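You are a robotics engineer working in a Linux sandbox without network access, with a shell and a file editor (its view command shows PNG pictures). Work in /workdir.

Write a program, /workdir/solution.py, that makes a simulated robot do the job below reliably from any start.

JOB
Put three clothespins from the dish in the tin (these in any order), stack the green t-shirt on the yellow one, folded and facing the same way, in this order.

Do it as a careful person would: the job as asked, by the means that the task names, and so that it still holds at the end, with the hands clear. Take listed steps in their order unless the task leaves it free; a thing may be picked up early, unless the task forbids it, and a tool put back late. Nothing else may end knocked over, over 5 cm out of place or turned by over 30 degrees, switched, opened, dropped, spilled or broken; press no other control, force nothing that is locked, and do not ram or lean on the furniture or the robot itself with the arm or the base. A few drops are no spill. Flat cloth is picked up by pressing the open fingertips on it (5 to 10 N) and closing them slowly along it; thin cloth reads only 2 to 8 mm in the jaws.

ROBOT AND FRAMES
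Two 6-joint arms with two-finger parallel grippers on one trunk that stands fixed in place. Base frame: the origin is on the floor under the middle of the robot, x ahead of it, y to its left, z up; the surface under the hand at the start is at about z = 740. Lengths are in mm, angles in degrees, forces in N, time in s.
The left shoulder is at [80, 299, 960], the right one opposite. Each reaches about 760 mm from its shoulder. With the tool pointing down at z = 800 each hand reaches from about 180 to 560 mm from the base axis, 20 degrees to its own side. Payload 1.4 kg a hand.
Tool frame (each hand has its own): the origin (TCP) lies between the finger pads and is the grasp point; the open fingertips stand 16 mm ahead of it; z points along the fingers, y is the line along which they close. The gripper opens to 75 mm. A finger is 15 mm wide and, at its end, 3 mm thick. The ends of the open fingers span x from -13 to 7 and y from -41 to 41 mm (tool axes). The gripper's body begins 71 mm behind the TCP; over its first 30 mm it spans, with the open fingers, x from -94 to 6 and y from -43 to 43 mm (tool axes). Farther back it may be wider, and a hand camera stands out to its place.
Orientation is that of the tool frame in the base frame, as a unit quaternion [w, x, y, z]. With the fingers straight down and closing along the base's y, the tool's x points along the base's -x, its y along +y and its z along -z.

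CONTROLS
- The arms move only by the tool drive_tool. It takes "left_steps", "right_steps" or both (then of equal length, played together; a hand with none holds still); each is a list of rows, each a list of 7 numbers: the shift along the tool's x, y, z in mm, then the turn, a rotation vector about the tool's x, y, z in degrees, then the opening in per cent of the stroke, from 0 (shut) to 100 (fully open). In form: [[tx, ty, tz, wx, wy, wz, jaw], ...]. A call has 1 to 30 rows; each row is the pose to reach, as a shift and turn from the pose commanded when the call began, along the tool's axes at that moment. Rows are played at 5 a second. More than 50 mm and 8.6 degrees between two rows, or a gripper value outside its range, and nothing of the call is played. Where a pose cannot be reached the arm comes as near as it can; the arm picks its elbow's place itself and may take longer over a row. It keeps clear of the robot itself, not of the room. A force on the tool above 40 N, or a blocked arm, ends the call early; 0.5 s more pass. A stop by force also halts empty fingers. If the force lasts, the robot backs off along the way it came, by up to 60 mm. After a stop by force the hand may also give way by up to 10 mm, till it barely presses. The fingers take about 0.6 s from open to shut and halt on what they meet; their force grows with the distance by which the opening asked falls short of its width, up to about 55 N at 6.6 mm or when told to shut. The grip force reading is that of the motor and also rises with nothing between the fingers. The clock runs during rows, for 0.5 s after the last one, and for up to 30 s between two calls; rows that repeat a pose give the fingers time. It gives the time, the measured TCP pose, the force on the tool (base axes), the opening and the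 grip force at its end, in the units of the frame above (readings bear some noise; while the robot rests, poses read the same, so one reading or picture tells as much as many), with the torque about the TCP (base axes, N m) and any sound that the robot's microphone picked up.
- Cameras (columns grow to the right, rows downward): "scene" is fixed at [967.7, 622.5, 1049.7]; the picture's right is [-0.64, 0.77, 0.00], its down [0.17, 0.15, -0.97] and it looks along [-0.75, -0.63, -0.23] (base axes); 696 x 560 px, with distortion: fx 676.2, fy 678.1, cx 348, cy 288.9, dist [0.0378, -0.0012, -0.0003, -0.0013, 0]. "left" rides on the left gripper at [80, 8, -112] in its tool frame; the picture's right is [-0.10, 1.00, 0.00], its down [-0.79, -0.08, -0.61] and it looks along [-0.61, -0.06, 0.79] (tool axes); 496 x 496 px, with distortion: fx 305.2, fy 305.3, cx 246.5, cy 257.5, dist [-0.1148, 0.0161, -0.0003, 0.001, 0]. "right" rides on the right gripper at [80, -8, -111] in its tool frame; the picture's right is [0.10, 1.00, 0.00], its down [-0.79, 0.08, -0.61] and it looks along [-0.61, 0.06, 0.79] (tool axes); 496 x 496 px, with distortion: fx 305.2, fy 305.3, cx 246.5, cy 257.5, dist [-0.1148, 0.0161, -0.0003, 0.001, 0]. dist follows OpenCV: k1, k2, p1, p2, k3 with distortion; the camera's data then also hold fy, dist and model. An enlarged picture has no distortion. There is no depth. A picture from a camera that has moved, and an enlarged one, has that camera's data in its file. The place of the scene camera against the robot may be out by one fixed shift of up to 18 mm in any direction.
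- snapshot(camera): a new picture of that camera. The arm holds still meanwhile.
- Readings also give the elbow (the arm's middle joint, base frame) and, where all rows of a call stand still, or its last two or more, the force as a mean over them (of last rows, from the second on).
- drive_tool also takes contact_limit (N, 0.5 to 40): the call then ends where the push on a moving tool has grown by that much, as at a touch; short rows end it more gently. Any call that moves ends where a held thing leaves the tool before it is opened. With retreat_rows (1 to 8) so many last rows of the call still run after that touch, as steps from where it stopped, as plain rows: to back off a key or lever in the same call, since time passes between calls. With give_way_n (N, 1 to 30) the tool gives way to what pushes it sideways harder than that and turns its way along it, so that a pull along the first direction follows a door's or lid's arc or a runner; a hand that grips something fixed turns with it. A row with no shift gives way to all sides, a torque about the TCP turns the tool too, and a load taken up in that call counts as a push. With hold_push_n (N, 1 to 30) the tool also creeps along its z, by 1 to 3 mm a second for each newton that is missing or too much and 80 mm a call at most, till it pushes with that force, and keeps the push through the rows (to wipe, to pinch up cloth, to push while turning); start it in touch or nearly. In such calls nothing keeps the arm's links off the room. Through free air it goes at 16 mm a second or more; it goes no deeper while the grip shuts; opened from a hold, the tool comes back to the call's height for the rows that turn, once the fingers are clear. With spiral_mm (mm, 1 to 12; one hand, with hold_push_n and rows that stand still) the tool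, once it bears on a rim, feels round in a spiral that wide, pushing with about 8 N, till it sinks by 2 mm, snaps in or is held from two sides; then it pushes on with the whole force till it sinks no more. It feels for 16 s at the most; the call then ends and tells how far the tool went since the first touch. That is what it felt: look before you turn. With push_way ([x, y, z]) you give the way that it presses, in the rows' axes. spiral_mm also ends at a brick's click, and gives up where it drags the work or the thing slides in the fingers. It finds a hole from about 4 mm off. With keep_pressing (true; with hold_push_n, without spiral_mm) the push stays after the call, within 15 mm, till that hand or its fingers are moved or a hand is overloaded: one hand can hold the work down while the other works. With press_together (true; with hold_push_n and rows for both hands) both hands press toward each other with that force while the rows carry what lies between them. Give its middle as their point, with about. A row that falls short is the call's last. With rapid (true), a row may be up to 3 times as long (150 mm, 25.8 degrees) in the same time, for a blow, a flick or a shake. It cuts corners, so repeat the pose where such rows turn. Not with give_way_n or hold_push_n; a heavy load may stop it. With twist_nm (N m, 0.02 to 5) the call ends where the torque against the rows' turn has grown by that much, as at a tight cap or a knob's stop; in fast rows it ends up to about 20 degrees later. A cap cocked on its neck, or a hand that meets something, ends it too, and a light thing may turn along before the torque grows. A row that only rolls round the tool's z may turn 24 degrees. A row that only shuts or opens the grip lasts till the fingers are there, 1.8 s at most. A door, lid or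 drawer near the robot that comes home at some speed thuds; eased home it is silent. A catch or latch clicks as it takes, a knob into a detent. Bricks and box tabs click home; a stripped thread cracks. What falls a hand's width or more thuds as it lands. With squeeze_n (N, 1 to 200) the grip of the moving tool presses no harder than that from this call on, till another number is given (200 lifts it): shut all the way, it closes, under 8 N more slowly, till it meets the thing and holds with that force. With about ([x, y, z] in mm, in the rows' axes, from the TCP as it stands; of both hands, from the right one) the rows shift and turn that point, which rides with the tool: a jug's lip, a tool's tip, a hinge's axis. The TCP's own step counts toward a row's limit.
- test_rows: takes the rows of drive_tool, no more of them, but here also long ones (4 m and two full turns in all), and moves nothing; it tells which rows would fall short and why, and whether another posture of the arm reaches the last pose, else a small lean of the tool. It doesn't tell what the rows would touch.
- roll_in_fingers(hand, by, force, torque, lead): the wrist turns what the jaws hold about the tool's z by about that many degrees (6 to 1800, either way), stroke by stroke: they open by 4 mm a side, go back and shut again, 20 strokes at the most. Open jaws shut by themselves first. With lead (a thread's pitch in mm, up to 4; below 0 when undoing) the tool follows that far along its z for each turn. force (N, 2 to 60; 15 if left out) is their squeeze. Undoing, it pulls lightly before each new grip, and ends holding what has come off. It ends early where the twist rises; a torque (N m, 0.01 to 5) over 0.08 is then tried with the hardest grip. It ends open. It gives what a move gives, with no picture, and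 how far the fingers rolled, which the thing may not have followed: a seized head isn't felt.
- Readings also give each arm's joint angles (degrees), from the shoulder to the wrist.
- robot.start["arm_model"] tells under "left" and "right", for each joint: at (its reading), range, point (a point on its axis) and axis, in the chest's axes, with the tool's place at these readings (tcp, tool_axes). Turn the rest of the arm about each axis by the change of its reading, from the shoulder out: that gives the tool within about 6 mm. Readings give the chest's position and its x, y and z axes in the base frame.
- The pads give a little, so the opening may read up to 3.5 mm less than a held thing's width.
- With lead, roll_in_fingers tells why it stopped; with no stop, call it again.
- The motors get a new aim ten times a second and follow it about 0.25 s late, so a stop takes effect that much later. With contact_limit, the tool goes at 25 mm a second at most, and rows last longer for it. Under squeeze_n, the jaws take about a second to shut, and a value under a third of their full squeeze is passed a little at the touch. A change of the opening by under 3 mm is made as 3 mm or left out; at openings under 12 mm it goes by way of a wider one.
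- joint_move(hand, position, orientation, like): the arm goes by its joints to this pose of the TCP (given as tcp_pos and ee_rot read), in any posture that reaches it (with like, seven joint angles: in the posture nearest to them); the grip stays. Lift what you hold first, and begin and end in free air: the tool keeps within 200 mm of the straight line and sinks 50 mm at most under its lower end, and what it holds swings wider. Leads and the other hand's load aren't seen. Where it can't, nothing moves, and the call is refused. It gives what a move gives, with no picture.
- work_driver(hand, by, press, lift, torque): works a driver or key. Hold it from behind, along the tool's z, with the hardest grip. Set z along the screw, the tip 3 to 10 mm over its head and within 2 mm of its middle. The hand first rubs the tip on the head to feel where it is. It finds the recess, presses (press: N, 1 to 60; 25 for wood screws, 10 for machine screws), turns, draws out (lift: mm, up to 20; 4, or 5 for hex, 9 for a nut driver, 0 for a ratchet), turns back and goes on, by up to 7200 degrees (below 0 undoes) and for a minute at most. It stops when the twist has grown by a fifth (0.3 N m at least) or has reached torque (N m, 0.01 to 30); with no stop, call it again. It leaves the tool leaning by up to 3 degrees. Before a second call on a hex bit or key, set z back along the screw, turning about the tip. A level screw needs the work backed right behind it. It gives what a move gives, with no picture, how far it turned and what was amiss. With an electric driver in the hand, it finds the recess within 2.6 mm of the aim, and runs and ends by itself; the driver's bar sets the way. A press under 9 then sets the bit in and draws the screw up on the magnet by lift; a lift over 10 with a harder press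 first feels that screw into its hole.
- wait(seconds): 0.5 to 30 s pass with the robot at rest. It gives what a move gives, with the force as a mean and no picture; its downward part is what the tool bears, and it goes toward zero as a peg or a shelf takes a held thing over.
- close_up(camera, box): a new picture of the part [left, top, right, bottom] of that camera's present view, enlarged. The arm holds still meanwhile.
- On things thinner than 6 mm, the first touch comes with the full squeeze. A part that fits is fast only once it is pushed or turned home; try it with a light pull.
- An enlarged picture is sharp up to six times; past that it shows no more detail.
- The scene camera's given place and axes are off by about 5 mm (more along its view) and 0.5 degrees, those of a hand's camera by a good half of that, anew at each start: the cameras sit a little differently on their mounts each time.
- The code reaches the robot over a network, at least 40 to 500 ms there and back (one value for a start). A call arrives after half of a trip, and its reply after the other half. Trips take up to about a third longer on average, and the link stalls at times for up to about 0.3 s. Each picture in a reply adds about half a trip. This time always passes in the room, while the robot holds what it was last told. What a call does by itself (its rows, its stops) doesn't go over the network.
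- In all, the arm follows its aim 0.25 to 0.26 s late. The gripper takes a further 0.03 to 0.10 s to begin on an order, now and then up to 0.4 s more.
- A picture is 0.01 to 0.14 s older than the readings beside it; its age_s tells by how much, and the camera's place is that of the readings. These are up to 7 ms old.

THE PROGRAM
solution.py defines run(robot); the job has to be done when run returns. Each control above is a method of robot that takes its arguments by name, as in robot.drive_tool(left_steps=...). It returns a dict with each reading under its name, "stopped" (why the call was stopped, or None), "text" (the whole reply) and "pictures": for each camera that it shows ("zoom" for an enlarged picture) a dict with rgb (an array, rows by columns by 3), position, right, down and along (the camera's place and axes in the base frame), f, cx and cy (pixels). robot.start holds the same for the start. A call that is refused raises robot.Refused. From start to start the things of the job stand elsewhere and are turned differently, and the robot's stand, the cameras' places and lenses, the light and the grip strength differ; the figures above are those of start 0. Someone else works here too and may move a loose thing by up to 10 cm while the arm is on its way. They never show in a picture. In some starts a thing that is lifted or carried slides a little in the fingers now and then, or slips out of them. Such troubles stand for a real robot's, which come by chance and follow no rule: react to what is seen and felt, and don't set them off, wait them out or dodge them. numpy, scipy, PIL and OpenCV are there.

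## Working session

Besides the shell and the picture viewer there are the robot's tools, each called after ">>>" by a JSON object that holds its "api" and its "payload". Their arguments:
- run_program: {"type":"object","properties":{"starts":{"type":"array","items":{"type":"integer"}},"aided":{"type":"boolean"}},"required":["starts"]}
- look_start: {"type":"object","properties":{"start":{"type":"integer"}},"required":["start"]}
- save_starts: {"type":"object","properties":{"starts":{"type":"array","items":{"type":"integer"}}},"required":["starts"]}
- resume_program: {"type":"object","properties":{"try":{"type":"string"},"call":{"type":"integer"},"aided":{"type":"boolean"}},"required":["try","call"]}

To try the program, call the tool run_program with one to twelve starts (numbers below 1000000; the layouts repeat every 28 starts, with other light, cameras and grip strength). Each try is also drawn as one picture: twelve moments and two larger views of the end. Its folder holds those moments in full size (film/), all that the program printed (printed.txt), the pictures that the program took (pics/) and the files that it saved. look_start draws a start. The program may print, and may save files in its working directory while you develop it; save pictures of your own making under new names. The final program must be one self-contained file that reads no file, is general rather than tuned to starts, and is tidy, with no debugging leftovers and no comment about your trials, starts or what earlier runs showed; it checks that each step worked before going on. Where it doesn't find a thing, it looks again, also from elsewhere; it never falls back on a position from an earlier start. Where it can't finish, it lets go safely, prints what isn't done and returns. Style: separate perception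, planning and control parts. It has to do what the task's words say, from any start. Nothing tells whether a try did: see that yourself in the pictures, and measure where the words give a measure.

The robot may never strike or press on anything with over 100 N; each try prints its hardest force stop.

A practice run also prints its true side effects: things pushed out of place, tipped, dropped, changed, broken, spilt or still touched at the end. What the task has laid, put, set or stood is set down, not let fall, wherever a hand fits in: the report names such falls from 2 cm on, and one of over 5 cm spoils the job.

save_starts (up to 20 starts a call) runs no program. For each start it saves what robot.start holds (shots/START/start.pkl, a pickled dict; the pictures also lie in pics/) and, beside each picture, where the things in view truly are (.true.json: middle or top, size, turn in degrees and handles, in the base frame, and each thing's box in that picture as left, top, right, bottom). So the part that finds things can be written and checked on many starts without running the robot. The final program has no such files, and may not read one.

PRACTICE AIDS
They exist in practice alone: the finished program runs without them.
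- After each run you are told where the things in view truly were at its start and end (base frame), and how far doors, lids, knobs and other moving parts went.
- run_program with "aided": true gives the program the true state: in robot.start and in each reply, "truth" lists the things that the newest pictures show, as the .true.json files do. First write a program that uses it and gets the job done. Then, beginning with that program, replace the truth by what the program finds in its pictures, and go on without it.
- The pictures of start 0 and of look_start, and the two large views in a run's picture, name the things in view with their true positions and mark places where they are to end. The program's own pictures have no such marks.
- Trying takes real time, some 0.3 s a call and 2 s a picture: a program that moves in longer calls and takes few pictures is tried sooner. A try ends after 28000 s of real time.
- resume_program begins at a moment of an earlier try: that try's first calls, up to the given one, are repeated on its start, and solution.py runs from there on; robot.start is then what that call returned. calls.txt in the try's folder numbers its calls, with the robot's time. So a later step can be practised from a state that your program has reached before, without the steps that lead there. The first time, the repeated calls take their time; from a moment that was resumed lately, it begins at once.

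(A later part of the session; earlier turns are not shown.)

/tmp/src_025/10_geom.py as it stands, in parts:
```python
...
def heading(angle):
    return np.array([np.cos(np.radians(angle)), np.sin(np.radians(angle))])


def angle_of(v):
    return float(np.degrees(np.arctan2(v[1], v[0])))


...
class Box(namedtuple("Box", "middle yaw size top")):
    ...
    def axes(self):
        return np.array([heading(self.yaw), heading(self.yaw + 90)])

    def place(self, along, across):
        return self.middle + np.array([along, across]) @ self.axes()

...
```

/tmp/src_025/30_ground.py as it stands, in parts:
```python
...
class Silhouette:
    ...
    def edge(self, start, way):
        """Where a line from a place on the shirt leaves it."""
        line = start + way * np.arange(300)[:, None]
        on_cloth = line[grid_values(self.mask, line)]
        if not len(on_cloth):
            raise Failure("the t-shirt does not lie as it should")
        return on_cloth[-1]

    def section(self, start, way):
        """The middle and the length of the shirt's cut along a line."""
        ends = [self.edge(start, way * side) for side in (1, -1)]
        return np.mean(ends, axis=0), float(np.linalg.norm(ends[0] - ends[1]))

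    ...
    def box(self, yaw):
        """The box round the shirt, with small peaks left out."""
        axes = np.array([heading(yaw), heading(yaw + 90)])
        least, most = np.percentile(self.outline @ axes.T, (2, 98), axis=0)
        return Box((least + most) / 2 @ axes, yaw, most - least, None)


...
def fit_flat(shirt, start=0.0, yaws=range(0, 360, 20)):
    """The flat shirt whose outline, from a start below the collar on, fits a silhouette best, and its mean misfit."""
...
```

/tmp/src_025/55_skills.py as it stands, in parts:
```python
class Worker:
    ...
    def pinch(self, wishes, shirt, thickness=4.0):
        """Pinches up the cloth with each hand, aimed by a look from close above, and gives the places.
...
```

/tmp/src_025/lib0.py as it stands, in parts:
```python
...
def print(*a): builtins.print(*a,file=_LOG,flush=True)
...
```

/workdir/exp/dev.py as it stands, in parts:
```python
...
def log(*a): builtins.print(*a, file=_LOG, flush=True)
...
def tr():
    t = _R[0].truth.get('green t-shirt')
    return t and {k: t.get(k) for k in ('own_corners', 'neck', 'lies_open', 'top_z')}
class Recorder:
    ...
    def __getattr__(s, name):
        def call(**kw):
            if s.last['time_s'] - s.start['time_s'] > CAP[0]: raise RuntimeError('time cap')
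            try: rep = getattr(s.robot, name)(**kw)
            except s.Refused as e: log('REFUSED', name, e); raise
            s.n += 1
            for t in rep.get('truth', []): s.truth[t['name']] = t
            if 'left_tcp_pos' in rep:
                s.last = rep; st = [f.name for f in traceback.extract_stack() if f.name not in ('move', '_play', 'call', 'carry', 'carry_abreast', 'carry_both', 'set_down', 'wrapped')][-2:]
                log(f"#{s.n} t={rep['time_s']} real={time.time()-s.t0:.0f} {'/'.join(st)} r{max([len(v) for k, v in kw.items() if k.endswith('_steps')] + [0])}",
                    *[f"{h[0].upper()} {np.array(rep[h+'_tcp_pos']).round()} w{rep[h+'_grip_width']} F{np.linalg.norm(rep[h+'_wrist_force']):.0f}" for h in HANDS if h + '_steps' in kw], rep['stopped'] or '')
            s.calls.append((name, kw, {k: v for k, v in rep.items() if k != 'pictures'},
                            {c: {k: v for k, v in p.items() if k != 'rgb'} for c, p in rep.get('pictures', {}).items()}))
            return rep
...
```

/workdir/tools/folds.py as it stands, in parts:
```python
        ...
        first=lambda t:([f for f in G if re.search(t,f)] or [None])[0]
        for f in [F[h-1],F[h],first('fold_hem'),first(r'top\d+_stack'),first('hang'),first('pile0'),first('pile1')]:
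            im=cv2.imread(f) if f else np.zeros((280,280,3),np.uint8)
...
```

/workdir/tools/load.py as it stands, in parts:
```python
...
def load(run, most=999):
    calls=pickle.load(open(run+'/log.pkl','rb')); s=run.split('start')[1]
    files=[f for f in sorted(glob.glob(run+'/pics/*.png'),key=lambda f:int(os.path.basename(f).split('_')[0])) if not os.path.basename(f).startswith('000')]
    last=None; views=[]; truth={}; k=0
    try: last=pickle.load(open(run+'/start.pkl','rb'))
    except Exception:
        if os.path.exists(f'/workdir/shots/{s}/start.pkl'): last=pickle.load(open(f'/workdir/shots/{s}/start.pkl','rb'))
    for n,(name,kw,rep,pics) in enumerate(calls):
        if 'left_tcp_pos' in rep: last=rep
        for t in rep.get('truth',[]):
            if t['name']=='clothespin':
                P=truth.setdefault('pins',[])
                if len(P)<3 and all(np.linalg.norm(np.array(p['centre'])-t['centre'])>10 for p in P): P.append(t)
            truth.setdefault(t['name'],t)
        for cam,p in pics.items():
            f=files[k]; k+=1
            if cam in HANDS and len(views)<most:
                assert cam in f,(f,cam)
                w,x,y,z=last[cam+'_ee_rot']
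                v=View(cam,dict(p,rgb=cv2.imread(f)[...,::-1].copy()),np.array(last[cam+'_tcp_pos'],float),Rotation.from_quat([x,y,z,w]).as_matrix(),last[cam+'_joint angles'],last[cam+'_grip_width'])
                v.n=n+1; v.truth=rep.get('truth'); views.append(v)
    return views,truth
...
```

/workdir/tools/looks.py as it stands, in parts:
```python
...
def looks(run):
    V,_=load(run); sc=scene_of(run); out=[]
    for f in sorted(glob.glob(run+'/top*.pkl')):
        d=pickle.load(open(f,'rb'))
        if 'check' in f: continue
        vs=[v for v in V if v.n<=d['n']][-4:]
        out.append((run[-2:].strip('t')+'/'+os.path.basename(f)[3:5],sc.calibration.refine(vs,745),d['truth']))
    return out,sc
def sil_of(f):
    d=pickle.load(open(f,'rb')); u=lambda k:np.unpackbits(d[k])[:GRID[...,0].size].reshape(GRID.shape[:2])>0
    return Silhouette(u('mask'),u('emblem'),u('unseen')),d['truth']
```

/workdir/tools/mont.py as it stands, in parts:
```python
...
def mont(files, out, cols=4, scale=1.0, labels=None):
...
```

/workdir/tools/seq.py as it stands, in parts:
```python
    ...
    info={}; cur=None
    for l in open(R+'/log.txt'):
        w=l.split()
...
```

View /workdir/v/a.jpg

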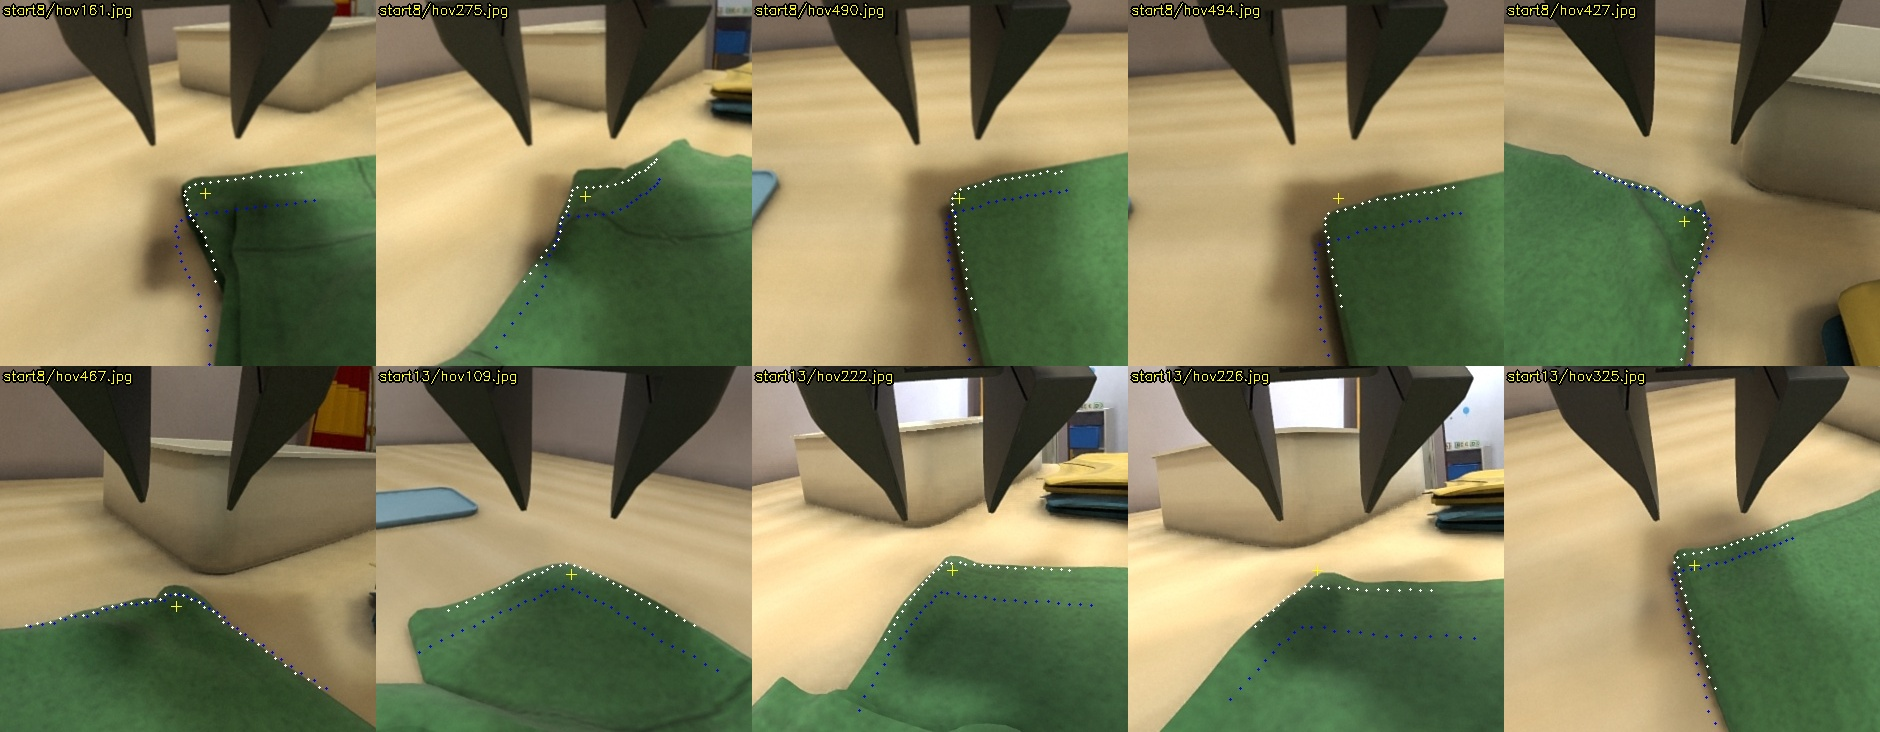

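```bash
cd /workdir; cat > /tmp/t11.py <<'E'
import re,glob,numpy as np,pickle
import matplotlib; matplotlib.use('Agg'); import matplotlib.pyplot as plt
rows=[]
def nums(s): return [float(x) for x in re.findall(r'-?\d+\.?\d*',s)]
for R in sorted(glob.glob('runs/02[35]_start*')):
    hov={};pin={}
    calls=pickle.load(open(R+'/log.pkl','rb'))
    for l in open(R+'/log.txt'):
        w=l.split()
        if not w: continue
        if w[0]=='HOVER': hov[w[1]]=nums(l)
        elif w[0]=='PINCH': pin[w[1]]=nums(l)
        elif 'pinch/press_and_close' in l and w[0][0]=='#':
            rep=calls[int(w[0][1:])-1][2]
            for h,p in pin.items():
                if p[3]>0: continue
                base=np.array([60,300 if h=='left' else -300]); v=np.array(p[:2])-base; r=np.linalg.norm(v); v/=r
                from scipy.spatial.transform import Rotation
                q=rep[h+'_ee_rot']; A=Rotation.from_quat([*q[1:],q[0]]).as_matrix()
                cam=-(A@[80,0,-112])[:2]; cam/=np.linalg.norm(cam)
                s=np.array(hov[h][2:4]); L=np.radians(p[2]); zg=740+7*np.sin(L)+16*np.cos(L)
                rows.append((int(R.split('start')[1])+100*(R[7]=='5'),h=='left',r,p[2],s@cam,s@[-cam[1],cam[0]],rep[h+'_tcp_pos'][2]-zg,rep[h+'_wrist_force'][2],bool(rep['stopped']),cam@v))
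            pin={}
D=np.array(rows,float); np.save('/tmp/pinch.npy',D); print(D.shape)
f,a=plt.subplots(2,3,figsize=(18,10))
m=D[:,3]>25
a[0,0].scatter(D[m,6],D[m,4],c=D[m,7],cmap='jet',s=14); a[0,0].set_xlabel('rise'); a[0,0].set_ylabel('along shift (lean>25)')
a[0,1].scatter(D[~m,6],D[~m,4],c=D[~m,7],cmap='jet',s=14); a[0,1].set_xlabel('rise'); a[0,1].set_ylabel('along shift (lean<25)')
a[0,2].scatter(D[:,2],D[:,6],c=D[:,7],cmap='jet',s=14); a[0,2].set_xlabel('reach'); a[0,2].set_ylabel('rise')
a[1,0].scatter(D[:,2],D[:,4],c=D[:,1],cmap='bwr',s=14); a[1,0].set_xlabel('reach'); a[1,0].set_ylabel('along')
a[1,1].scatter(D[:,2],D[:,5],c=D[:,1],cmap='bwr',s=14); a[1,1].set_xlabel('reach'); a[1,1].set_ylabel('side')
ids=sorted(set(D[:,0]))
for k,i in enumerate(ids):
  for h in (0,1):
    mm=(D[:,0]==i)&(D[:,1]==h)&(D[:,2]>480); a[1,2].scatter(np.full(mm.sum(),k+h*.35),D[mm,6],c='br'[h],s=10)
a[1,2].set_xticks(range(len(ids)),[int(i) for i in ids],fontsize=7)
plt.tight_layout(); plt.savefig('v/a.png',dpi=80)
E
timeout 200 python3 /tmp/t11.py
```

```text
Traceback (most recent call last):
  File "/tmp/t11.py", line 2, in <module>
    import matplotlib; matplotlib.use('Agg'); import matplotlib.pyplot as plt
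    ^^^^^^^^^^^^^^^^^
ModuleNotFoundError: No module named 'matplotlib'
```

```bash
cd /workdir; cat > tools/plot.py <<'E'
import cv2,numpy as np
def scat(x,y,c=None,title='',W=600,H=420,cr=None):
    im=np.full((H,W,3),255,np.uint8); x=np.asarray(x,float); y=np.asarray(y,float)
    def ticks(a,b):
        s=10**np.floor(np.log10((b-a)/4)); s*=min((1,2,5,10),key=lambda m:abs((b-a)/(s*m)-8)); return np.arange(np.ceil(a/s)*s,b,s)
    x0,x1,y0,y1=x.min()-1,x.max()+1,y.min()-1,y.max()+1
    P=lambda a,b:(int(40+(a-x0)/(x1-x0)*(W-50)),int(H-25-(b-y0)/(y1-y0)*(H-50)))
    for t in ticks(x0,x1): cv2.line(im,P(t,y0),P(t,y1),(225,)*3); cv2.putText(im,'%g'%round(t,3),(P(t,y0)[0]-10,H-8),0,.4,(0,0,0))
    for t in ticks(y0,y1): cv2.line(im,P(x0,t),P(x1,t),(225,)*3); cv2.putText(im,'%g'%round(t,3),(2,P(x0,t)[1]+4),0,.4,(0,0,0))
    c=np.zeros(len(x)) if c is None else np.asarray(c,float); lo,hi=cr or (c.min(),c.max()+1e-9)
    col=cv2.applyColorMap(np.uint8(np.clip((c-lo)/(hi-lo),0,1)*255)[:,None],cv2.COLORMAP_JET)[:,0]
    for a,b,k in zip(x,y,col): cv2.circle(im,P(a,b),3,tuple(int(v) for v in k),-1)
    cv2.putText(im,title,(45,16),0,.5,(0,0,0)); return im
def grid(ims,out,cols):
    while len(ims)%cols: ims.append(ims[0]*0+255)
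    cv2.imwrite(out,np.vstack([np.hstack(ims[i:i+cols]) for i in range(0,len(ims),cols)]))
E
python3 - <<'E'
s=open('/tmp/t11.py').read()
s=s.replace("import matplotlib; matplotlib.use('Agg'); import matplotlib.pyplot as plt","exec(open('tools/plot.py').read())")
s=s[:s.index('f,a=plt')]+'''
m=D[:,3]>25; ids=sorted(set(D[:,0])); far=D[:,2]>480; print([(k,int(i)) for k,i in enumerate(ids)])
grid([scat(D[m,6],D[m,4],D[m,7],'along shift vs rise, lean>25, colour Fz'),scat(D[~m,6],D[~m,4],D[~m,7],'lean<25'),scat(D[:,2],D[:,6],D[:,7],'rise vs reach'),
 scat(D[:,2],D[:,4],D[:,1],'along vs reach'),scat(D[:,2],D[:,5],D[:,1],'side vs reach'),scat([ids.index(i)+.35*h for i,h in D[far,:2]],D[far,6],D[far,1],'rise per run (far)')],'v/a.png',3)
'''
open('/tmp/t11.py','w').write(s)
E
timeout 200 python3 /tmp/t11.py
```

```text
(520, 10)
[(0, 0), (1, 1), (2, 2), (3, 3), (4, 4), (5, 5), (6, 9), (7, 10), (8, 12), (9, 15), (10, 23), (11, 25), (12, 107), (13, 108), (14, 111), (15, 113), (16, 114), (17, 116), (18, 117), (19, 118), (20, 121), (21, 122), (22, 124), (23, 126)]
```

View /workdir/v/a.png

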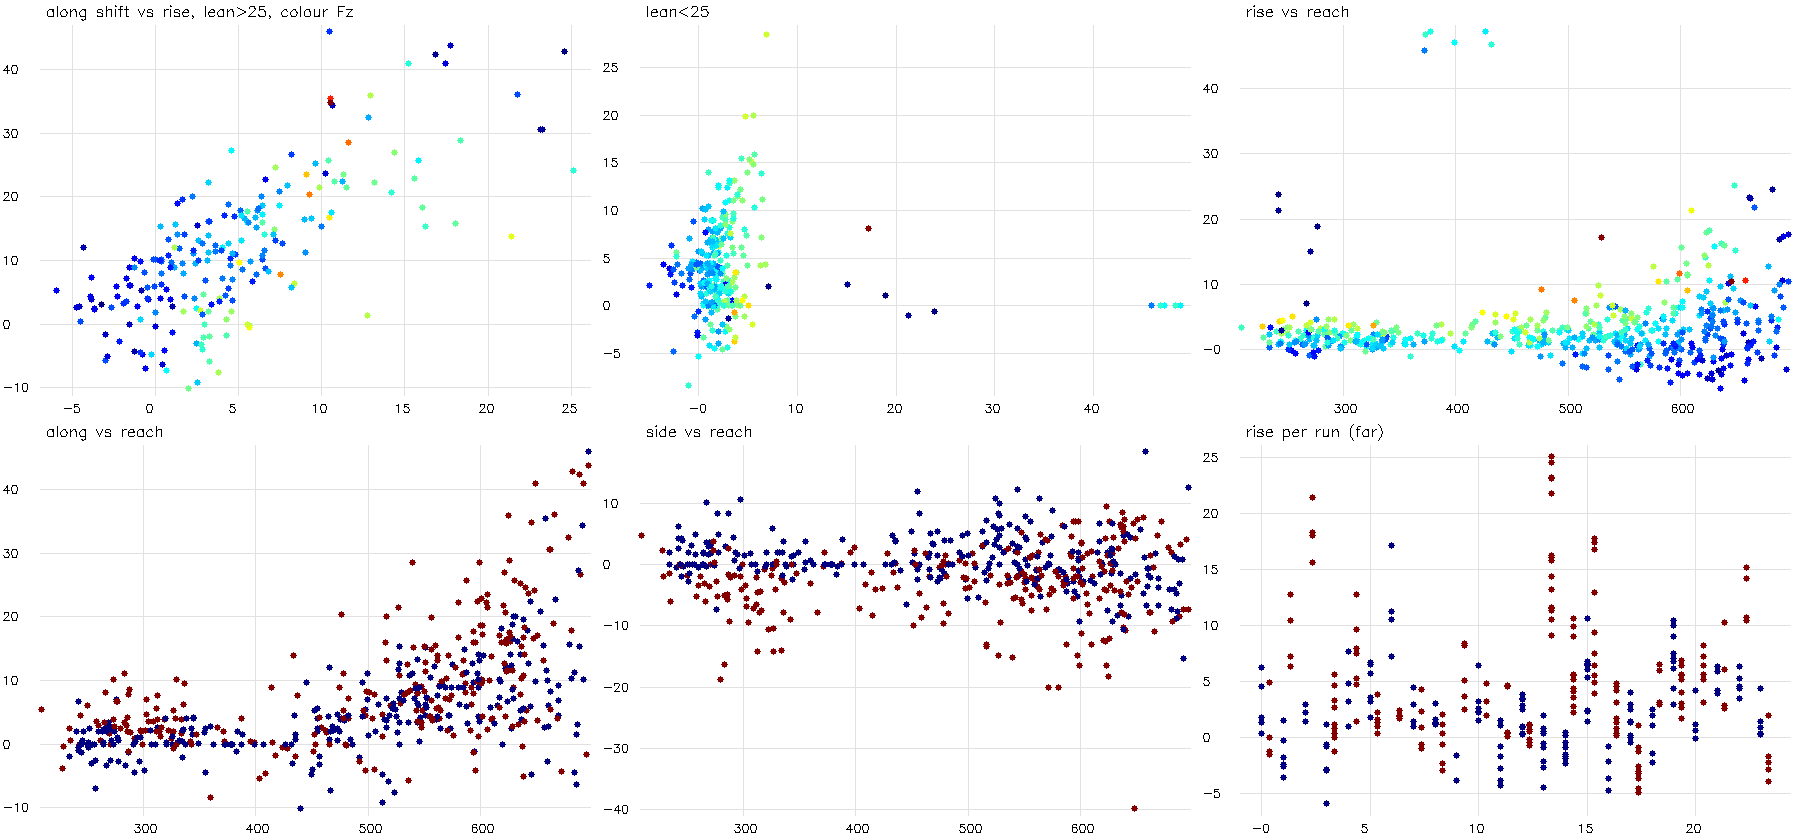

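```bash
cd /workdir; cat tools/looks.py; cat > /tmp/t12.py <<'E'
__name__='x'; exec(open('/workdir/tools/looks.py').read())
import re
key=lambda f:int(re.search(r'top(\d+)',f).group(1))
def prof(sil,yaw,origin,alongs):
    out=[]
    for a in alongs:
        try:
            p=origin+heading(yaw)*a; l=(sil.edge(p,heading(yaw+90))-p)@heading(yaw+90); r=(sil.edge(p,heading(yaw-90))-p)@heading(yaw-90)
            out.append('%3d|%-3d'%(l,r))
        except Failure: out.append('   -   ')
    return ' '.join(out)
for R in sorted(glob.glob('runs/025_start*')):
    F=sorted(glob.glob(R+'/top*.pkl'),key=key)
    for i,f in enumerate(F):
        if 'fold_hem' not in f: continue
        d=pickle.load(open(F[i-2],'rb')); flat,_=fit_flat(sil_of(F[i-2]) if not isinstance(sil_of(F[i-2]),tuple) else sil_of(F[i-2])[0],0,(5,))
        S=lambda f:(lambda s:s[0] if isinstance(s,tuple) else s)(sil_of(f))
        t=d['truth']; loc=lambda p:((np.array(p[:2])-flat.collar)@flat.axes().T).round()
        print(R[5:],'yaw',round(flat.yaw),'topz',t['top_z'],'SL',loc(t['own_corners'][3]),'SR',loc(t['own_corners'][2]),'neck',loc(t['neck']))
        t2=pickle.load(open(f,'rb'))['truth']; n=np.array(t2['neck'][:2]); s=S(f); b=s.box(flat.yaw); hem=s.section(b.place(.45*b.size[0],0),heading(flat.yaw+90))[0]; yaw=angle_of(hem-n)
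        print('   strip ',prof(s,yaw,n,(30,70,110,150,190,230,270,310,350,390)),t2['top_z'])
        for g in F[i+1:i+4]:
            if '_stack' in g and 'check' not in g:
                t3=pickle.load(open(g,'rb'))['truth']; print('   packet',prof(S(g),yaw,np.array(t3['neck'][:2]),(30,70,110,150,190)),t3['top_z']); break
        for g in F[i+1:i+5]:
            if 'check' in g:
                t3=pickle.load(open(g,'rb'))['truth']; s=S(g); n=np.array(t3['neck'][:2]); print('   stack ',prof(s,angle_of(s.middle-n),n,(30,70,110,150,190)),t3['top_z']); break
E
timeout 300 python3 /tmp/t12.py
```

```text
"""exec after load.py: looks(run) -> [(tag, views, truth)], scene"""
import re
def scene_of(run):
    d=pickle.load(open(run+'/scene.pkl','rb')); sc=Scene.__new__(Scene); cal=sc.calibration=Calibration.__new__(Calibration)
    cal.table,cal.error,cal.table_colour=d['table'],d['error'],d['colour']
    for n in ('tin','dish','pile','basket'): setattr(sc,n,d[n] and Box(*d[n]))
    return sc
def looks(run):
    V,_=load(run); sc=scene_of(run); out=[]
    for f in sorted(glob.glob(run+'/top*.pkl')):
        d=pickle.load(open(f,'rb'))
        if 'check' in f: continue
        vs=[v for v in V if v.n<=d['n']][-4:]
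        out.append((run[-2:].strip('t')+'/'+os.path.basename(f)[3:5],sc.calibration.refine(vs,745),d['truth']))
    return out,sc
def sil_of(f):
    d=pickle.load(open(f,'rb')); u=lambda k:np.unpackbits(d[k])[:GRID[...,0].size].reshape(GRID.shape[:2])>0
    return Silhouette(u('mask'),u('emblem'),u('unseen')),d['truth']Traceback (most recent call last):
  File "/tmp/t12.py", line 12, in <module>
    for R in sorted(glob.glob('runs/025_start*')):
                    ^^^^
NameError: name 'glob' is not defined. Did you forget to import 'glob'?
```

```bash
cd /workdir; sed -i "1s#.*#__name__='x'; exec(open('/workdir/tools/load.py').read()); exec(open('/workdir/tools/looks.py').read())#" /tmp/t12.py; timeout 300 python3 /tmp/t12.py
```

```text
025_start11 yaw 8 topz 771.0 SL [ 80. 225.] SR [ 146. -166.] neck [  8. -21.]
   strip   82|72   85|76   91|79   95|91   98|103  99|74   95|69   87|71   77|71   70|71  787.0
   packet  78|75   83|84   83|91   83|112  84|94  789.0
   stack   76|88   87|94   96|96  114|90  119|88  829.0
025_start11 yaw 2 topz 774.0 SL [128. 196.] SR [ 100. -213.] neck [13. 17.]
   strip   78|83   86|88   95|89  100|89  100|94  103|91   93|88   76|83   68|79   69|72  782.0
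   packet  82|87   84|94  100|97  114|97  120|102 788.0
025_start13 yaw 5 topz 758.0 SL [ 66. 177.] SR [  72. -219.] neck [22. 21.]
   strip   82|97   94|103 106|107 118|107  99|109  85|106  77|102  73|94   73|86   75|74  779.0
   packet  80|99   92|105 104|107 112|109  89|109 785.0
   stack   95|82   92|99   88|108 103|114 103|82  835.0
025_start14 yaw 12 topz 778.0 SL [ 84. 214.] SR [ 122. -151.] neck [  9. -33.]
   strip   93|65   94|76   96|82   98|86   96|86   94|83   88|67   82|62   73|62   64|61  795.0
   packet  89|67   94|77   94|83   98|90   98|89  792.0
   stack   85|71   91|85   97|91   99|96   95|104 836.0
025_start16 yaw 6 topz 768.0 SL [ 75. 101.] SR [ 110. -189.] neck [12.  5.]
   strip   85|65   92|69   94|75   95|82   94|85   90|82   83|74   61|66   59|58   52|52  782.0
   packet  86|63   93|69   95|75   98|82  103|85  785.0
   stack   91|80   94|87   90|90   86|92   89|102 840.0
025_start17 yaw 1 topz 765.0 SL [ 75. 225.] SR [ 133. -160.] neck [ 14. -19.]
   strip   80|71   81|81   86|84   90|90   95|97   95|94   92|82   86|73   79|71   72|68  785.0
   packet  77|75   82|86   85|91   89|95   92|108 793.0
   stack   68|94   81|92   95|91   98|89   99|94  828.0
025_start18 yaw 7 topz 776.0 SL [ 78. 210.] SR [  63. -187.] neck [ 39. -31.]
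   strip   94|110  95|112  97|106  96|98   99|93   94|81   96|80   90|80   86|80   72|74  787.0
   packet  93|114  93|115  96|113  96|105  96|95  787.0
   stack   94|99  113|100 112|103 104|106  99|105 830.0
025_start21 yaw 1 topz 764.0 SL [ 74. 209.] SR [ 122. -229.] neck [13. -2.]
   strip   82|80   83|85   86|90   88|97   90|101  90|89   86|84   82|78   77|74   69|69  786.0
   packet  82|84   85|89   89|93   90|101  93|96  782.0
   stack   87|84   94|88  104|91   93|99   90|114 825.0
025_start22 yaw 3 topz 775.0 SL [ 94. 224.] SR [  64. -208.] neck [ 14. -14.]
   strip   98|83  101|87  102|85  107|84  108|83  109|86  106|85  103|87   98|87   92|93  776.0
   packet 103|92  104|94  103|98  106|101 105|90  787.0
   stack   94|98   96|103  98|97  103|89   75|85  823.0
025_start24 yaw 10 topz 770.0 SL [ 65. 177.] SR [ 136. -195.] neck [23. -9.]
   strip   97|75   99|80  104|84  107|87  110|90  109|94  101|95   94|90   85|89   80|62  778.0
   packet  96|81  102|86  102|92  104|94  108|103 786.0
   stack   81|89   86|102 103|101 101|97  104|92  817.0
025_start26 yaw 5 topz 782.0 SL [105. 135.] SR [  66. -186.] neck [ 20. -17.]
   strip   73|85   76|89   78|90   81|92   85|95   85|95   80|91   78|83   75|77   70|68  777.0
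   packet  76|90   80|89   83|92   87|92   72|93  791.0
   stack  107|86  113|98  102|102  76|108  60|88  823.0
025_start7 yaw 10 topz 761.0 SL [ 58. 156.] SR [  68. -154.] neck [15. -4.]
   strip   84|79   92|79   99|76  100|75  100|71   88|76   82|73   76|71   71|68   63|65  779.0
   packet  86|78   95|78  103|75  106|74  107|74  800.0
   stack   99|72   90|81   89|95   83|91   88|90  824.0
025_start7 yaw 9 topz 770.0 SL [ 58. 185.] SR [ 122. -176.] neck [17.  5.]
   strip   78|77   82|83   85|79   92|75   93|80   92|68   87|68   77|68   73|68   68|68  782.0
   packet  78|79   83|85   88|81   94|77  100|73  796.0
   stack   81|70   89|81   95|86   91|88   80|91  825.0
```

```bash
cd /workdir; cat tools/load.py; cat > /tmp/t13.py <<'E'
__name__='x'; exec(open('/workdir/tools/load.py').read())
import re
ims=[];L=[]
for s in (11,14,17,16,24,21,22):
    R=f'runs/025_start{s}'; V,_=load(R)
    ns=[int(l.split()[4]) for l in open(R+'/log.txt') if l.startswith('LOOK') and 'fold_sides' in l][:1]
    nh=[int(l.split()[4]) for l in open(R+'/log.txt') if l.startswith('LOOK') and 'fold_hem' in l][:1]
    for n,m in zip(ns,nh):
        vs=[v for v in V if n<v.n<=m]
        for v in vs[:3]: ims.append(np.ascontiguousarray(v.rgb[::-1,::-1,::-1][110:])); L.append(f'{s} #{v.n} {v.hand}')
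mont(ims,'v/a.jpg',6,.66,L)
E
timeout 300 python3 /tmp/t13.py
```

```text
"""exec this: gives src/* and load(run) -> views (in order), truth"""
import sys,glob,pickle,json,os,time
sys.path.insert(0,'/workdir/tools'); from mont import mont
for _f in sorted(glob.glob('/workdir/src/[0-9]*.py')): exec(compile(open(_f).read(),_f,'exec'))
np.set_printoptions(precision=1,suppress=True,linewidth=190)
def load(run, most=999):
    calls=pickle.load(open(run+'/log.pkl','rb')); s=run.split('start')[1]
    files=[f for f in sorted(glob.glob(run+'/pics/*.png'),key=lambda f:int(os.path.basename(f).split('_')[0])) if not os.path.basename(f).startswith('000')]
    last=None; views=[]; truth={}; k=0
    try: last=pickle.load(open(run+'/start.pkl','rb'))
    except Exception:
        if os.path.exists(f'/workdir/shots/{s}/start.pkl'): last=pickle.load(open(f'/workdir/shots/{s}/start.pkl','rb'))
    for n,(name,kw,rep,pics) in enumerate(calls):
        if 'left_tcp_pos' in rep: last=rep
        for t in rep.get('truth',[]):
            if t['name']=='clothespin':
                P=truth.setdefault('pins',[])
                if len(P)<3 and all(np.linalg.norm(np.array(p['centre'])-t['centre'])>10 for p in P): P.append(t)
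            truth.setdefault(t['name'],t)
        for cam,p in pics.items():
            f=files[k]; k+=1
            if cam in HANDS and len(views)<most:
                assert cam in f,(f,cam)
                w,x,y,z=last[cam+'_ee_rot']
                v=View(cam,dict(p,rgb=cv2.imread(f)[...,::-1].copy()),np.array(last[cam+'_tcp_pos'],float),Rotation.from_quat([x,y,z,w]).as_matrix(),last[cam+'_joint angles'],last[cam+'_grip_width'])
                v.n=n+1; v.truth=rep.get('truth'); views.append(v)
    return views,truth
def ortho(views, z=745):
    acc, wt = 0, 0
    for v in views:
        w = from_above(v, cv2.distanceTransform(v.clear.astype(np.uint8), cv2.DIST_L2, 3).clip(0, 25) / 25, z)
        w = w * np.exp(-np.linalg.norm(GRID - v.position[:2], axis=-1) / 25.)
        acc = acc + from_above(v, v.rgb, z) * w[..., None]; wt = wt + w
    return np.ascontiguousarray((acc / np.maximum(wt, 1e-30)[..., None])[..., ::-1].astype(np.uint8))
```

View /workdir/v/a.jpg

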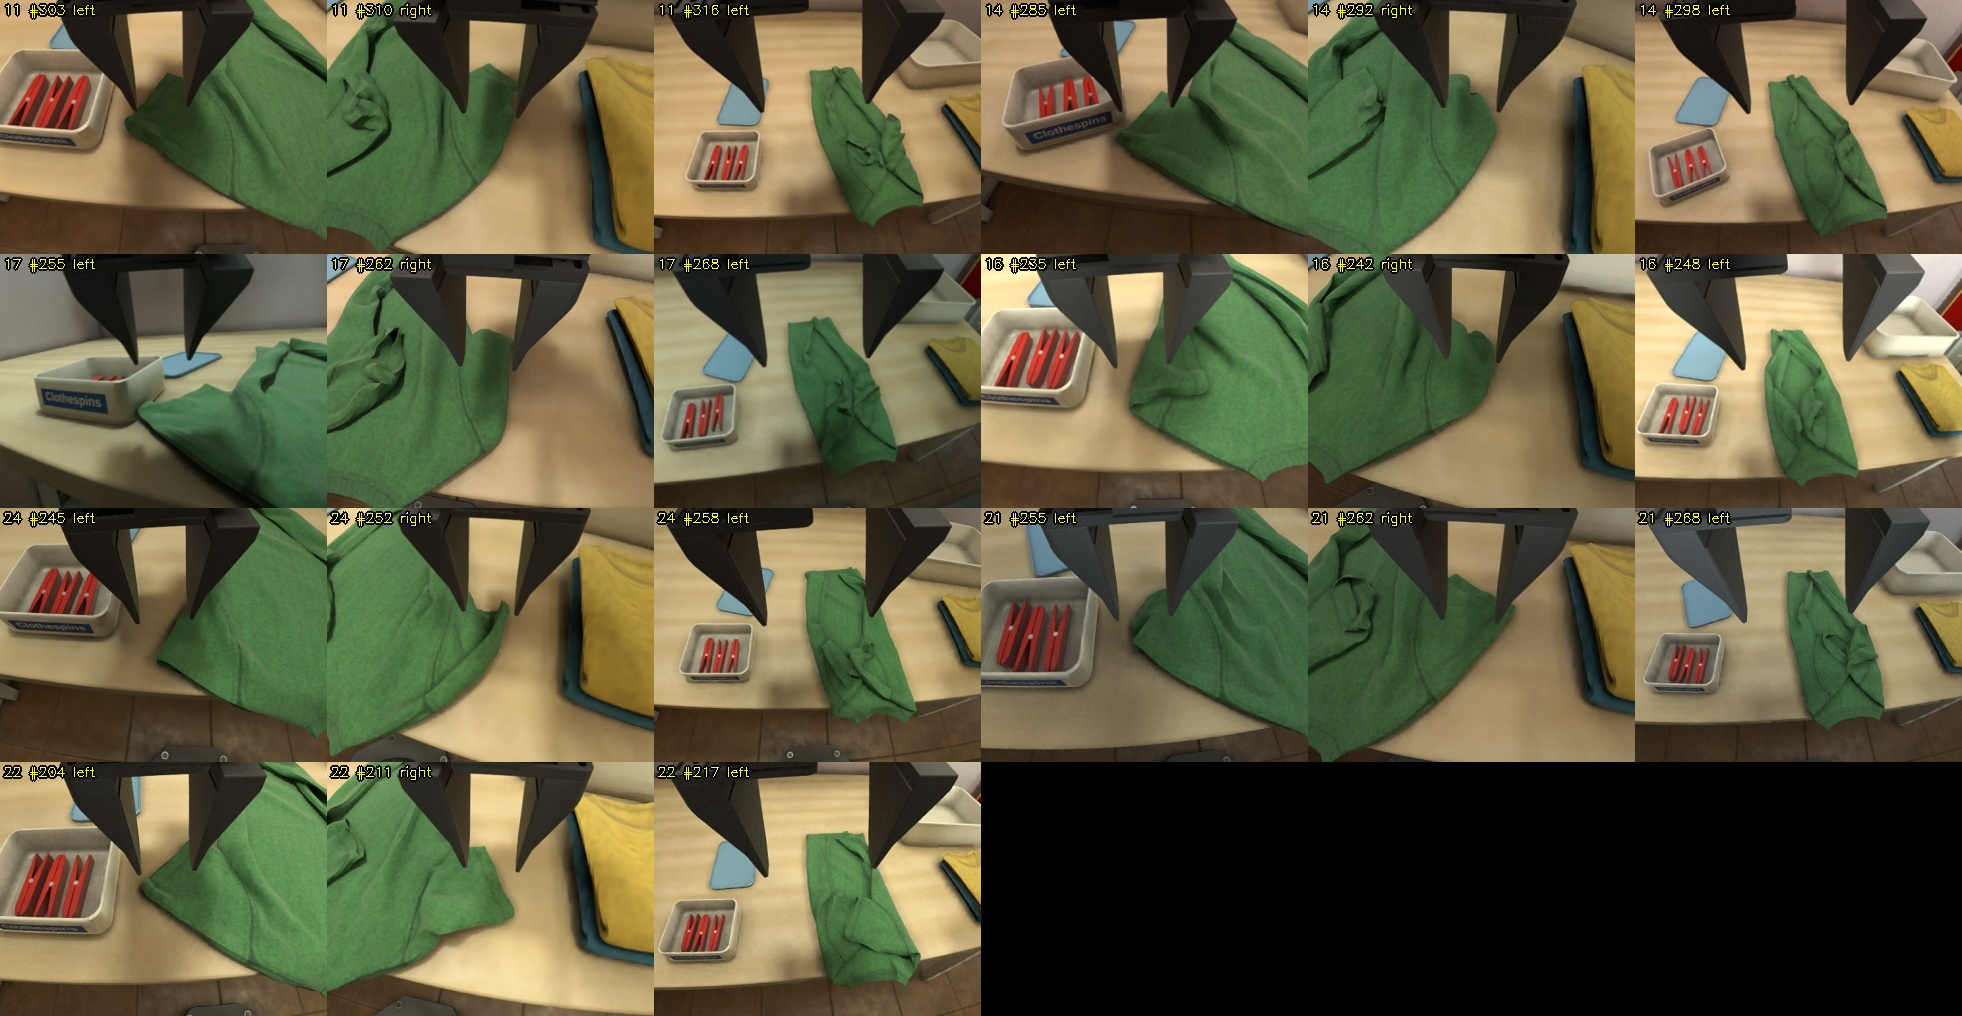

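```bash
cd /workdir; ls -t exp | head; cat exp/$(ls -t exp | grep -v dev.py | head -1); grep -E "^(LOOK|HOLD)" runs/025_start17/log.txt | cut -c1-330 | tail -12; cat tools/ed.py
```

```text
dev.py
e_osc.py
e11.py
e10.py
job.py
e8.py
e9.py
e7.py
e6.py
e5.py

def go(robot):
    a = Arms(robot)
    def series(tag, n=5):
        log('SERIES', tag); prev = None; rows = []
        for k in range(n):
            p = robot.snapshot(camera='left')['pictures']['left']
            v = View('left', p, *a.pose('left'), a.readings['left_joint angles'], 75); v.table_colour = v.find_table_colour()
            P = [q.middle.round() for q in find_pins(v)]
            log('  ', np.array(p['position']), round(np.degrees(np.arcsin(p['along'][2])), 2), p['age_s'], sorted(x[0] for x in P))
            if k % 2: a.readings = robot.wait(seconds=0.5); log('   J', a.readings['left_joint angles'], a.readings['left_wrist_force'], a.readings['left_torque'])
    a.move({'right': [looking('right', (300, -430, 1000))], 'left': [looking('left', (300, 280, 1000), 20, 5)]}, rest=1)
    series('init', 2)
    for speed in (240, 100):
        a.move({'left': [looking('left', (520, 258, 965), 0, 0)]}, rest=1, speed=speed); series(f'out {speed}', 7)
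        a.move({'left': [looking('left', (290, 280, 965), 0, 0)]}, rest=1, speed=speed); series(f'in {speed}', 7)
    a.move({'left': [looking('left', (520, 258, 965), 25, 0)]}, rest=1); series('out lean', 5)
    a.move({'left': [looking('left', (330, 280, 965), 25, 0)]}, rest=1); series('in lean', 5)
HOLD hem
LOOK 9 do call 194 area 122448 middle [467.8 -26.9] emblem 0 {'own_corners': [[656.0, 127.0, 751.0], [686.0, -163.0, 742.0], [411.0, -138.0, 745.0], [325.0, 170.0, 752.0]], 'neck': [278.0, -82.0, 742.0], 'lies_open': 0.83, 'top_z': 783.0}
HOLD sleeves
LOOK 10 do call 213 area 106716 middle [435.4 -60.1] emblem 0 {'own_corners': [[594.0, 101.0, 743.0], [624.0, -204.0, 742.0], [331.0, -190.0, 742.0], [281.0, 158.0, 750.0]], 'neck': [294.0, -101.0, 742.0], 'lies_open': 0.73, 'top_z': 782.0}
HOLD hem
LOOK 11 do call 232 area 137044 middle [453.8   6.9] emblem 0 {'own_corners': [[646.0, 163.0, 749.0], [676.0, -132.0, 745.0], [381.0, -155.0, 747.0], [315.0, 228.0, 749.0]], 'neck': [259.0, -17.0, 721.0], 'lies_open': 0.92, 'top_z': 765.0}
LOOK 12 fold_sides call 252 area 100144 middle [434.5  13.9] emblem 0 {'own_corners': [[660.0, 41.0, 763.0], [673.0, 12.0, 761.0], [414.0, -120.0, 746.0], [352.0, 218.0, 750.0]], 'neck': [256.0, -21.0, 735.0], 'lies_open': 0.68, 'top_z': 770.0}
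LOOK 13 fold_hem call 272 area 69296 middle [459.    2.7] emblem 0 {'own_corners': [[651.0, 22.0, 765.0], [672.0, 5.0, 759.0], [395.0, -81.0, 765.0], [370.0, 12.0, 767.0]], 'neck': [258.0, -22.0, 734.0], 'lies_open': 0.48, 'top_z': 785.0}
LOOK 14 stack call 285 area 38384 middle [375.9 -11. ] emblem 0 {'own_corners': [[297.0, -6.0, 754.0], [311.0, -21.0, 746.0], [403.0, -82.0, 761.0], [365.0, 11.0, 758.0]], 'neck': [263.0, -21.0, 740.0], 'lies_open': 0.26, 'top_z': 793.0}
LOOK 15 stack call 311 area 38308 middle [374.8 -11.4] emblem 0 {'own_corners': [[297.0, -6.0, 754.0], [311.0, -21.0, 746.0], [403.0, -82.0, 761.0], [365.0, 11.0, 758.0]], 'neck': [263.0, -21.0, 740.0], 'lies_open': 0.26, 'top_z': 793.0}
LOOK 17 check_stack call 331 area 39244 middle [ 428.1 -350.5] emblem 2692 {'own_corners': [[485.0, -313.0, 787.0], [463.0, -397.0, 793.0], [407.0, -427.0, 796.0], [458.0, -352.0, 787.0]], 'neck': [546.0, -352.0, 782.0], 'lies_open': 0.29, 'top_z': 828.0}
LOOK 18 check_stack call 342 area 39324 middle [ 430.3 -384.4] emblem 2652 {'own_corners': [[488.0, -350.0, 787.0], [464.0, -433.0, 793.0], [406.0, -461.0, 796.0], [460.0, -388.0, 787.0]], 'neck': [548.0, -391.0, 781.0], 'lies_open': 0.29, 'top_z': 828.0}
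def sub(f,a,b):
    f='/workdir/src/'+f if not f.startswith(('/','exp','tools')) else f
    p=open(f).read(); assert p.count(a)==1,(f,p.count(a),a); open(f,'w').write(p.replace(a,b))
def between(f,a,b,new):
    f='/workdir/src/'+f if not f.startswith(('/','exp','tools')) else f
    p=open(f).read(); i=p.index(a); j=p.index(b,i+1) if b else len(p); open(f,'w').write(p[:i]+new+p[j:])
```

```bash
cd /workdir; python3 - <<'E'
import pickle
c=pickle.load(open('runs/025_start26/log.pkl','rb')); last=None
for n,(name,kw,rep,p) in enumerate(c):
    for t in rep.get('truth',[]):
        if t['name']=='tin' and t['centre']!=last: print(n+1,t['centre'],t['yaw']); last=t['centre']
E
grep -E "^#" runs/025_start26/log.txt | sed -n '/^#41[0-9] /,/^#45[0-9] /p' | cut -c1-150 | head -40;  grep -B14 "does not reach" runs/025_start16/log.txt | cut -c1-170
```

```text
1 [367.0, 168.0, 762.0] -93.0
40 [344.0, 170.0, 762.0] -88.0
59 [331.0, 171.0, 762.0] -89.0
#411 t=747.5 real=3010 spread/take_lowest r11 L [410.  25. 964.] w75.0 F2 
#413 t=749.9 real=3019 spread/take_lowest r7 L [346. -10. 964.] w75.0 F2 
#415 t=752.7 real=3030 spread/take_lowest r8 L [478. -49. 955.] w75.0 F5 
#416 t=754.4 real=3036 take_lowest/shut r5 L [480. -50. 955.] w0.0 F2 
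#417 t=755.9 real=3041 spread/take_lowest r4 L [398.  14. 945.] w74.6 F4 
#418 t=757.0 real=3044 recover/put_down r2 L [397.  15. 961.] w39.7 F5 
#419 t=760.4 real=3055 put_down/make_room r14 L [ 299.  384. 1001.] w72.6 F4 
#420 t=765.1 real=3081 recover/put_down r20 R [ 470. -126.  820.] w3.4 F6 
#421 t=767.4 real=3094 put_down/let_go r8 R [ 451. -132.  989.] w50.1 F8 
#422 t=770.4 real=3099 do/look_at_shirt r11 L [ 288.    7. 1062.] w72.6 F4 R [ 291. -262. 1060.] w75.0 F2 
#425 t=773.0 real=3104 do/look_at_shirt r7 L [ 480.    9. 1051.] w72.6 F1 R [ 480. -261. 1050.] w75.0 F1 
#428 t=777.7 real=3111 pinch/make_room r9 L [ 301.  383. 1001.] w72.6 F4 
#429 t=780.6 real=3113 hang_up/pinch r11 R [518. -46. 836.] w39.8 F6 
#431 t=782.4 real=3120 pinch/press_and_close r4 R [534. -37. 759.] w39.7 F12 
#432 t=784.2 real=3130 press_and_close/shut r6 R [534. -39. 763.] w1.3 F9 
#433 t=787.5 real=3164 spread/hang_up r13 R [ 450. -121. 1276.] w1.3 F3 
#434 t=791.2 real=3177 take_lowest/find_lowest r15 L [ 316.   22. 1027.] w72.6 F2 
#436 t=793.0 real=3184 take_lowest/find_lowest r4 R [ 450. -121. 1326.] w1.3 F4 
#437 t=795.3 real=3191 spread/take_lowest r8 L [302. -89. 965.] w72.6 F2 
#439 t=798.4 real=3203 spread/take_lowest r11 L [412.  25. 964.] w72.6 F2 
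#441 t=800.8 real=3213 spread/take_lowest r7 L [347. -10. 964.] w72.6 F1 
#443 t=803.8 real=3227 spread/take_lowest r8 L [416. -83. 964.] w72.6 F2 
#444 t=805.4 real=3234 take_lowest/shut r5 L [417. -84. 962.] w3.4 F3 
#445 t=808.8 real=3261 do/spread r13 L [ 470.   67. 1270.] w3.4 F4 R [ 470. -208. 1267.] w0.6 F5 
#446 t=809.9 real=3269 recover/put_down r2 R [ 470. -208. 1276.] w39.8 F3 
#447 t=814.4 real=3293 put_down/make_room r19 R [ 299. -526. 1000.] w74.9 F3 
#448 t=819.7 real=3324 recover/put_down r23 L [ 470. -126.  823.] w3.2 F11 
#449 t=822.0 real=3339 put_down/let_go r8 L [434. -94. 990.] w49.9 F6 
#450 t=824.5 real=3348 do/look_at_shirt r9 L [ 292.    7. 1060.] w74.9 F3 R [ 290. -262. 1060.] w74.9 F1 
#453 t=774.1 real=3122 fold_over/let_go r9 L [554. -52. 938.] w18.3 F11 
#454 t=777.0 real=3124 pinch/make_room r11 L [301. 383. 996.] w74.9 F3 
#455 t=780.6 real=3127 fold_in/pinch r15 R [ 609. -196.  836.] w28.1 F1 
HOVER right [ 632.2 -194.5] [ 6. -2.]
PINCH right [ 637.9 -196.1] 26 0.0
#457 t=782.3 real=3130 pinch/press_and_close r4 R [ 631. -196.  757.] w28.1 F6 
#458 t=784.2 real=3138 press_and_close/shut r6 R [ 630. -195.  761.] w2.3 F6 
#459 t=786.2 real=3148 fold_in/fold_over r7 R [619. -58. 773.] w2.3 F4 
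#460 t=788.7 real=3159 fold_over/let_go r9 R [572. -56. 941.] w18.3 F5 
#461 t=791.6 real=3162 fold_sides/look_at_shirt r11 L [ 290.   22. 1056.] w74.9 F1 R [ 288. -245. 1064.] w74.9 F2 
#464 t=794.1 real=3165 fold_sides/look_at_shirt r7 L [ 480.   23. 1052.] w74.9 F2 R [ 480. -245. 1050.] w74.9 F3 
LOOK 28 fold_sides call 466 area 87944 middle [417.1 -64.6] emblem 0 {'own_corners': [[654.0, -34.0, 748.0], [637.0, -55.0, 754.0], [321.0, -220.0, 745.0], [310.0, 68.0, 
NECK -9 -18
#467 t=797.9 real=3171 pinch/make_room r7 R [ 297. -510.  998.] w74.9 F4 
PRINT Trying again: the left arm does not reach [298.  68. 840.].
```

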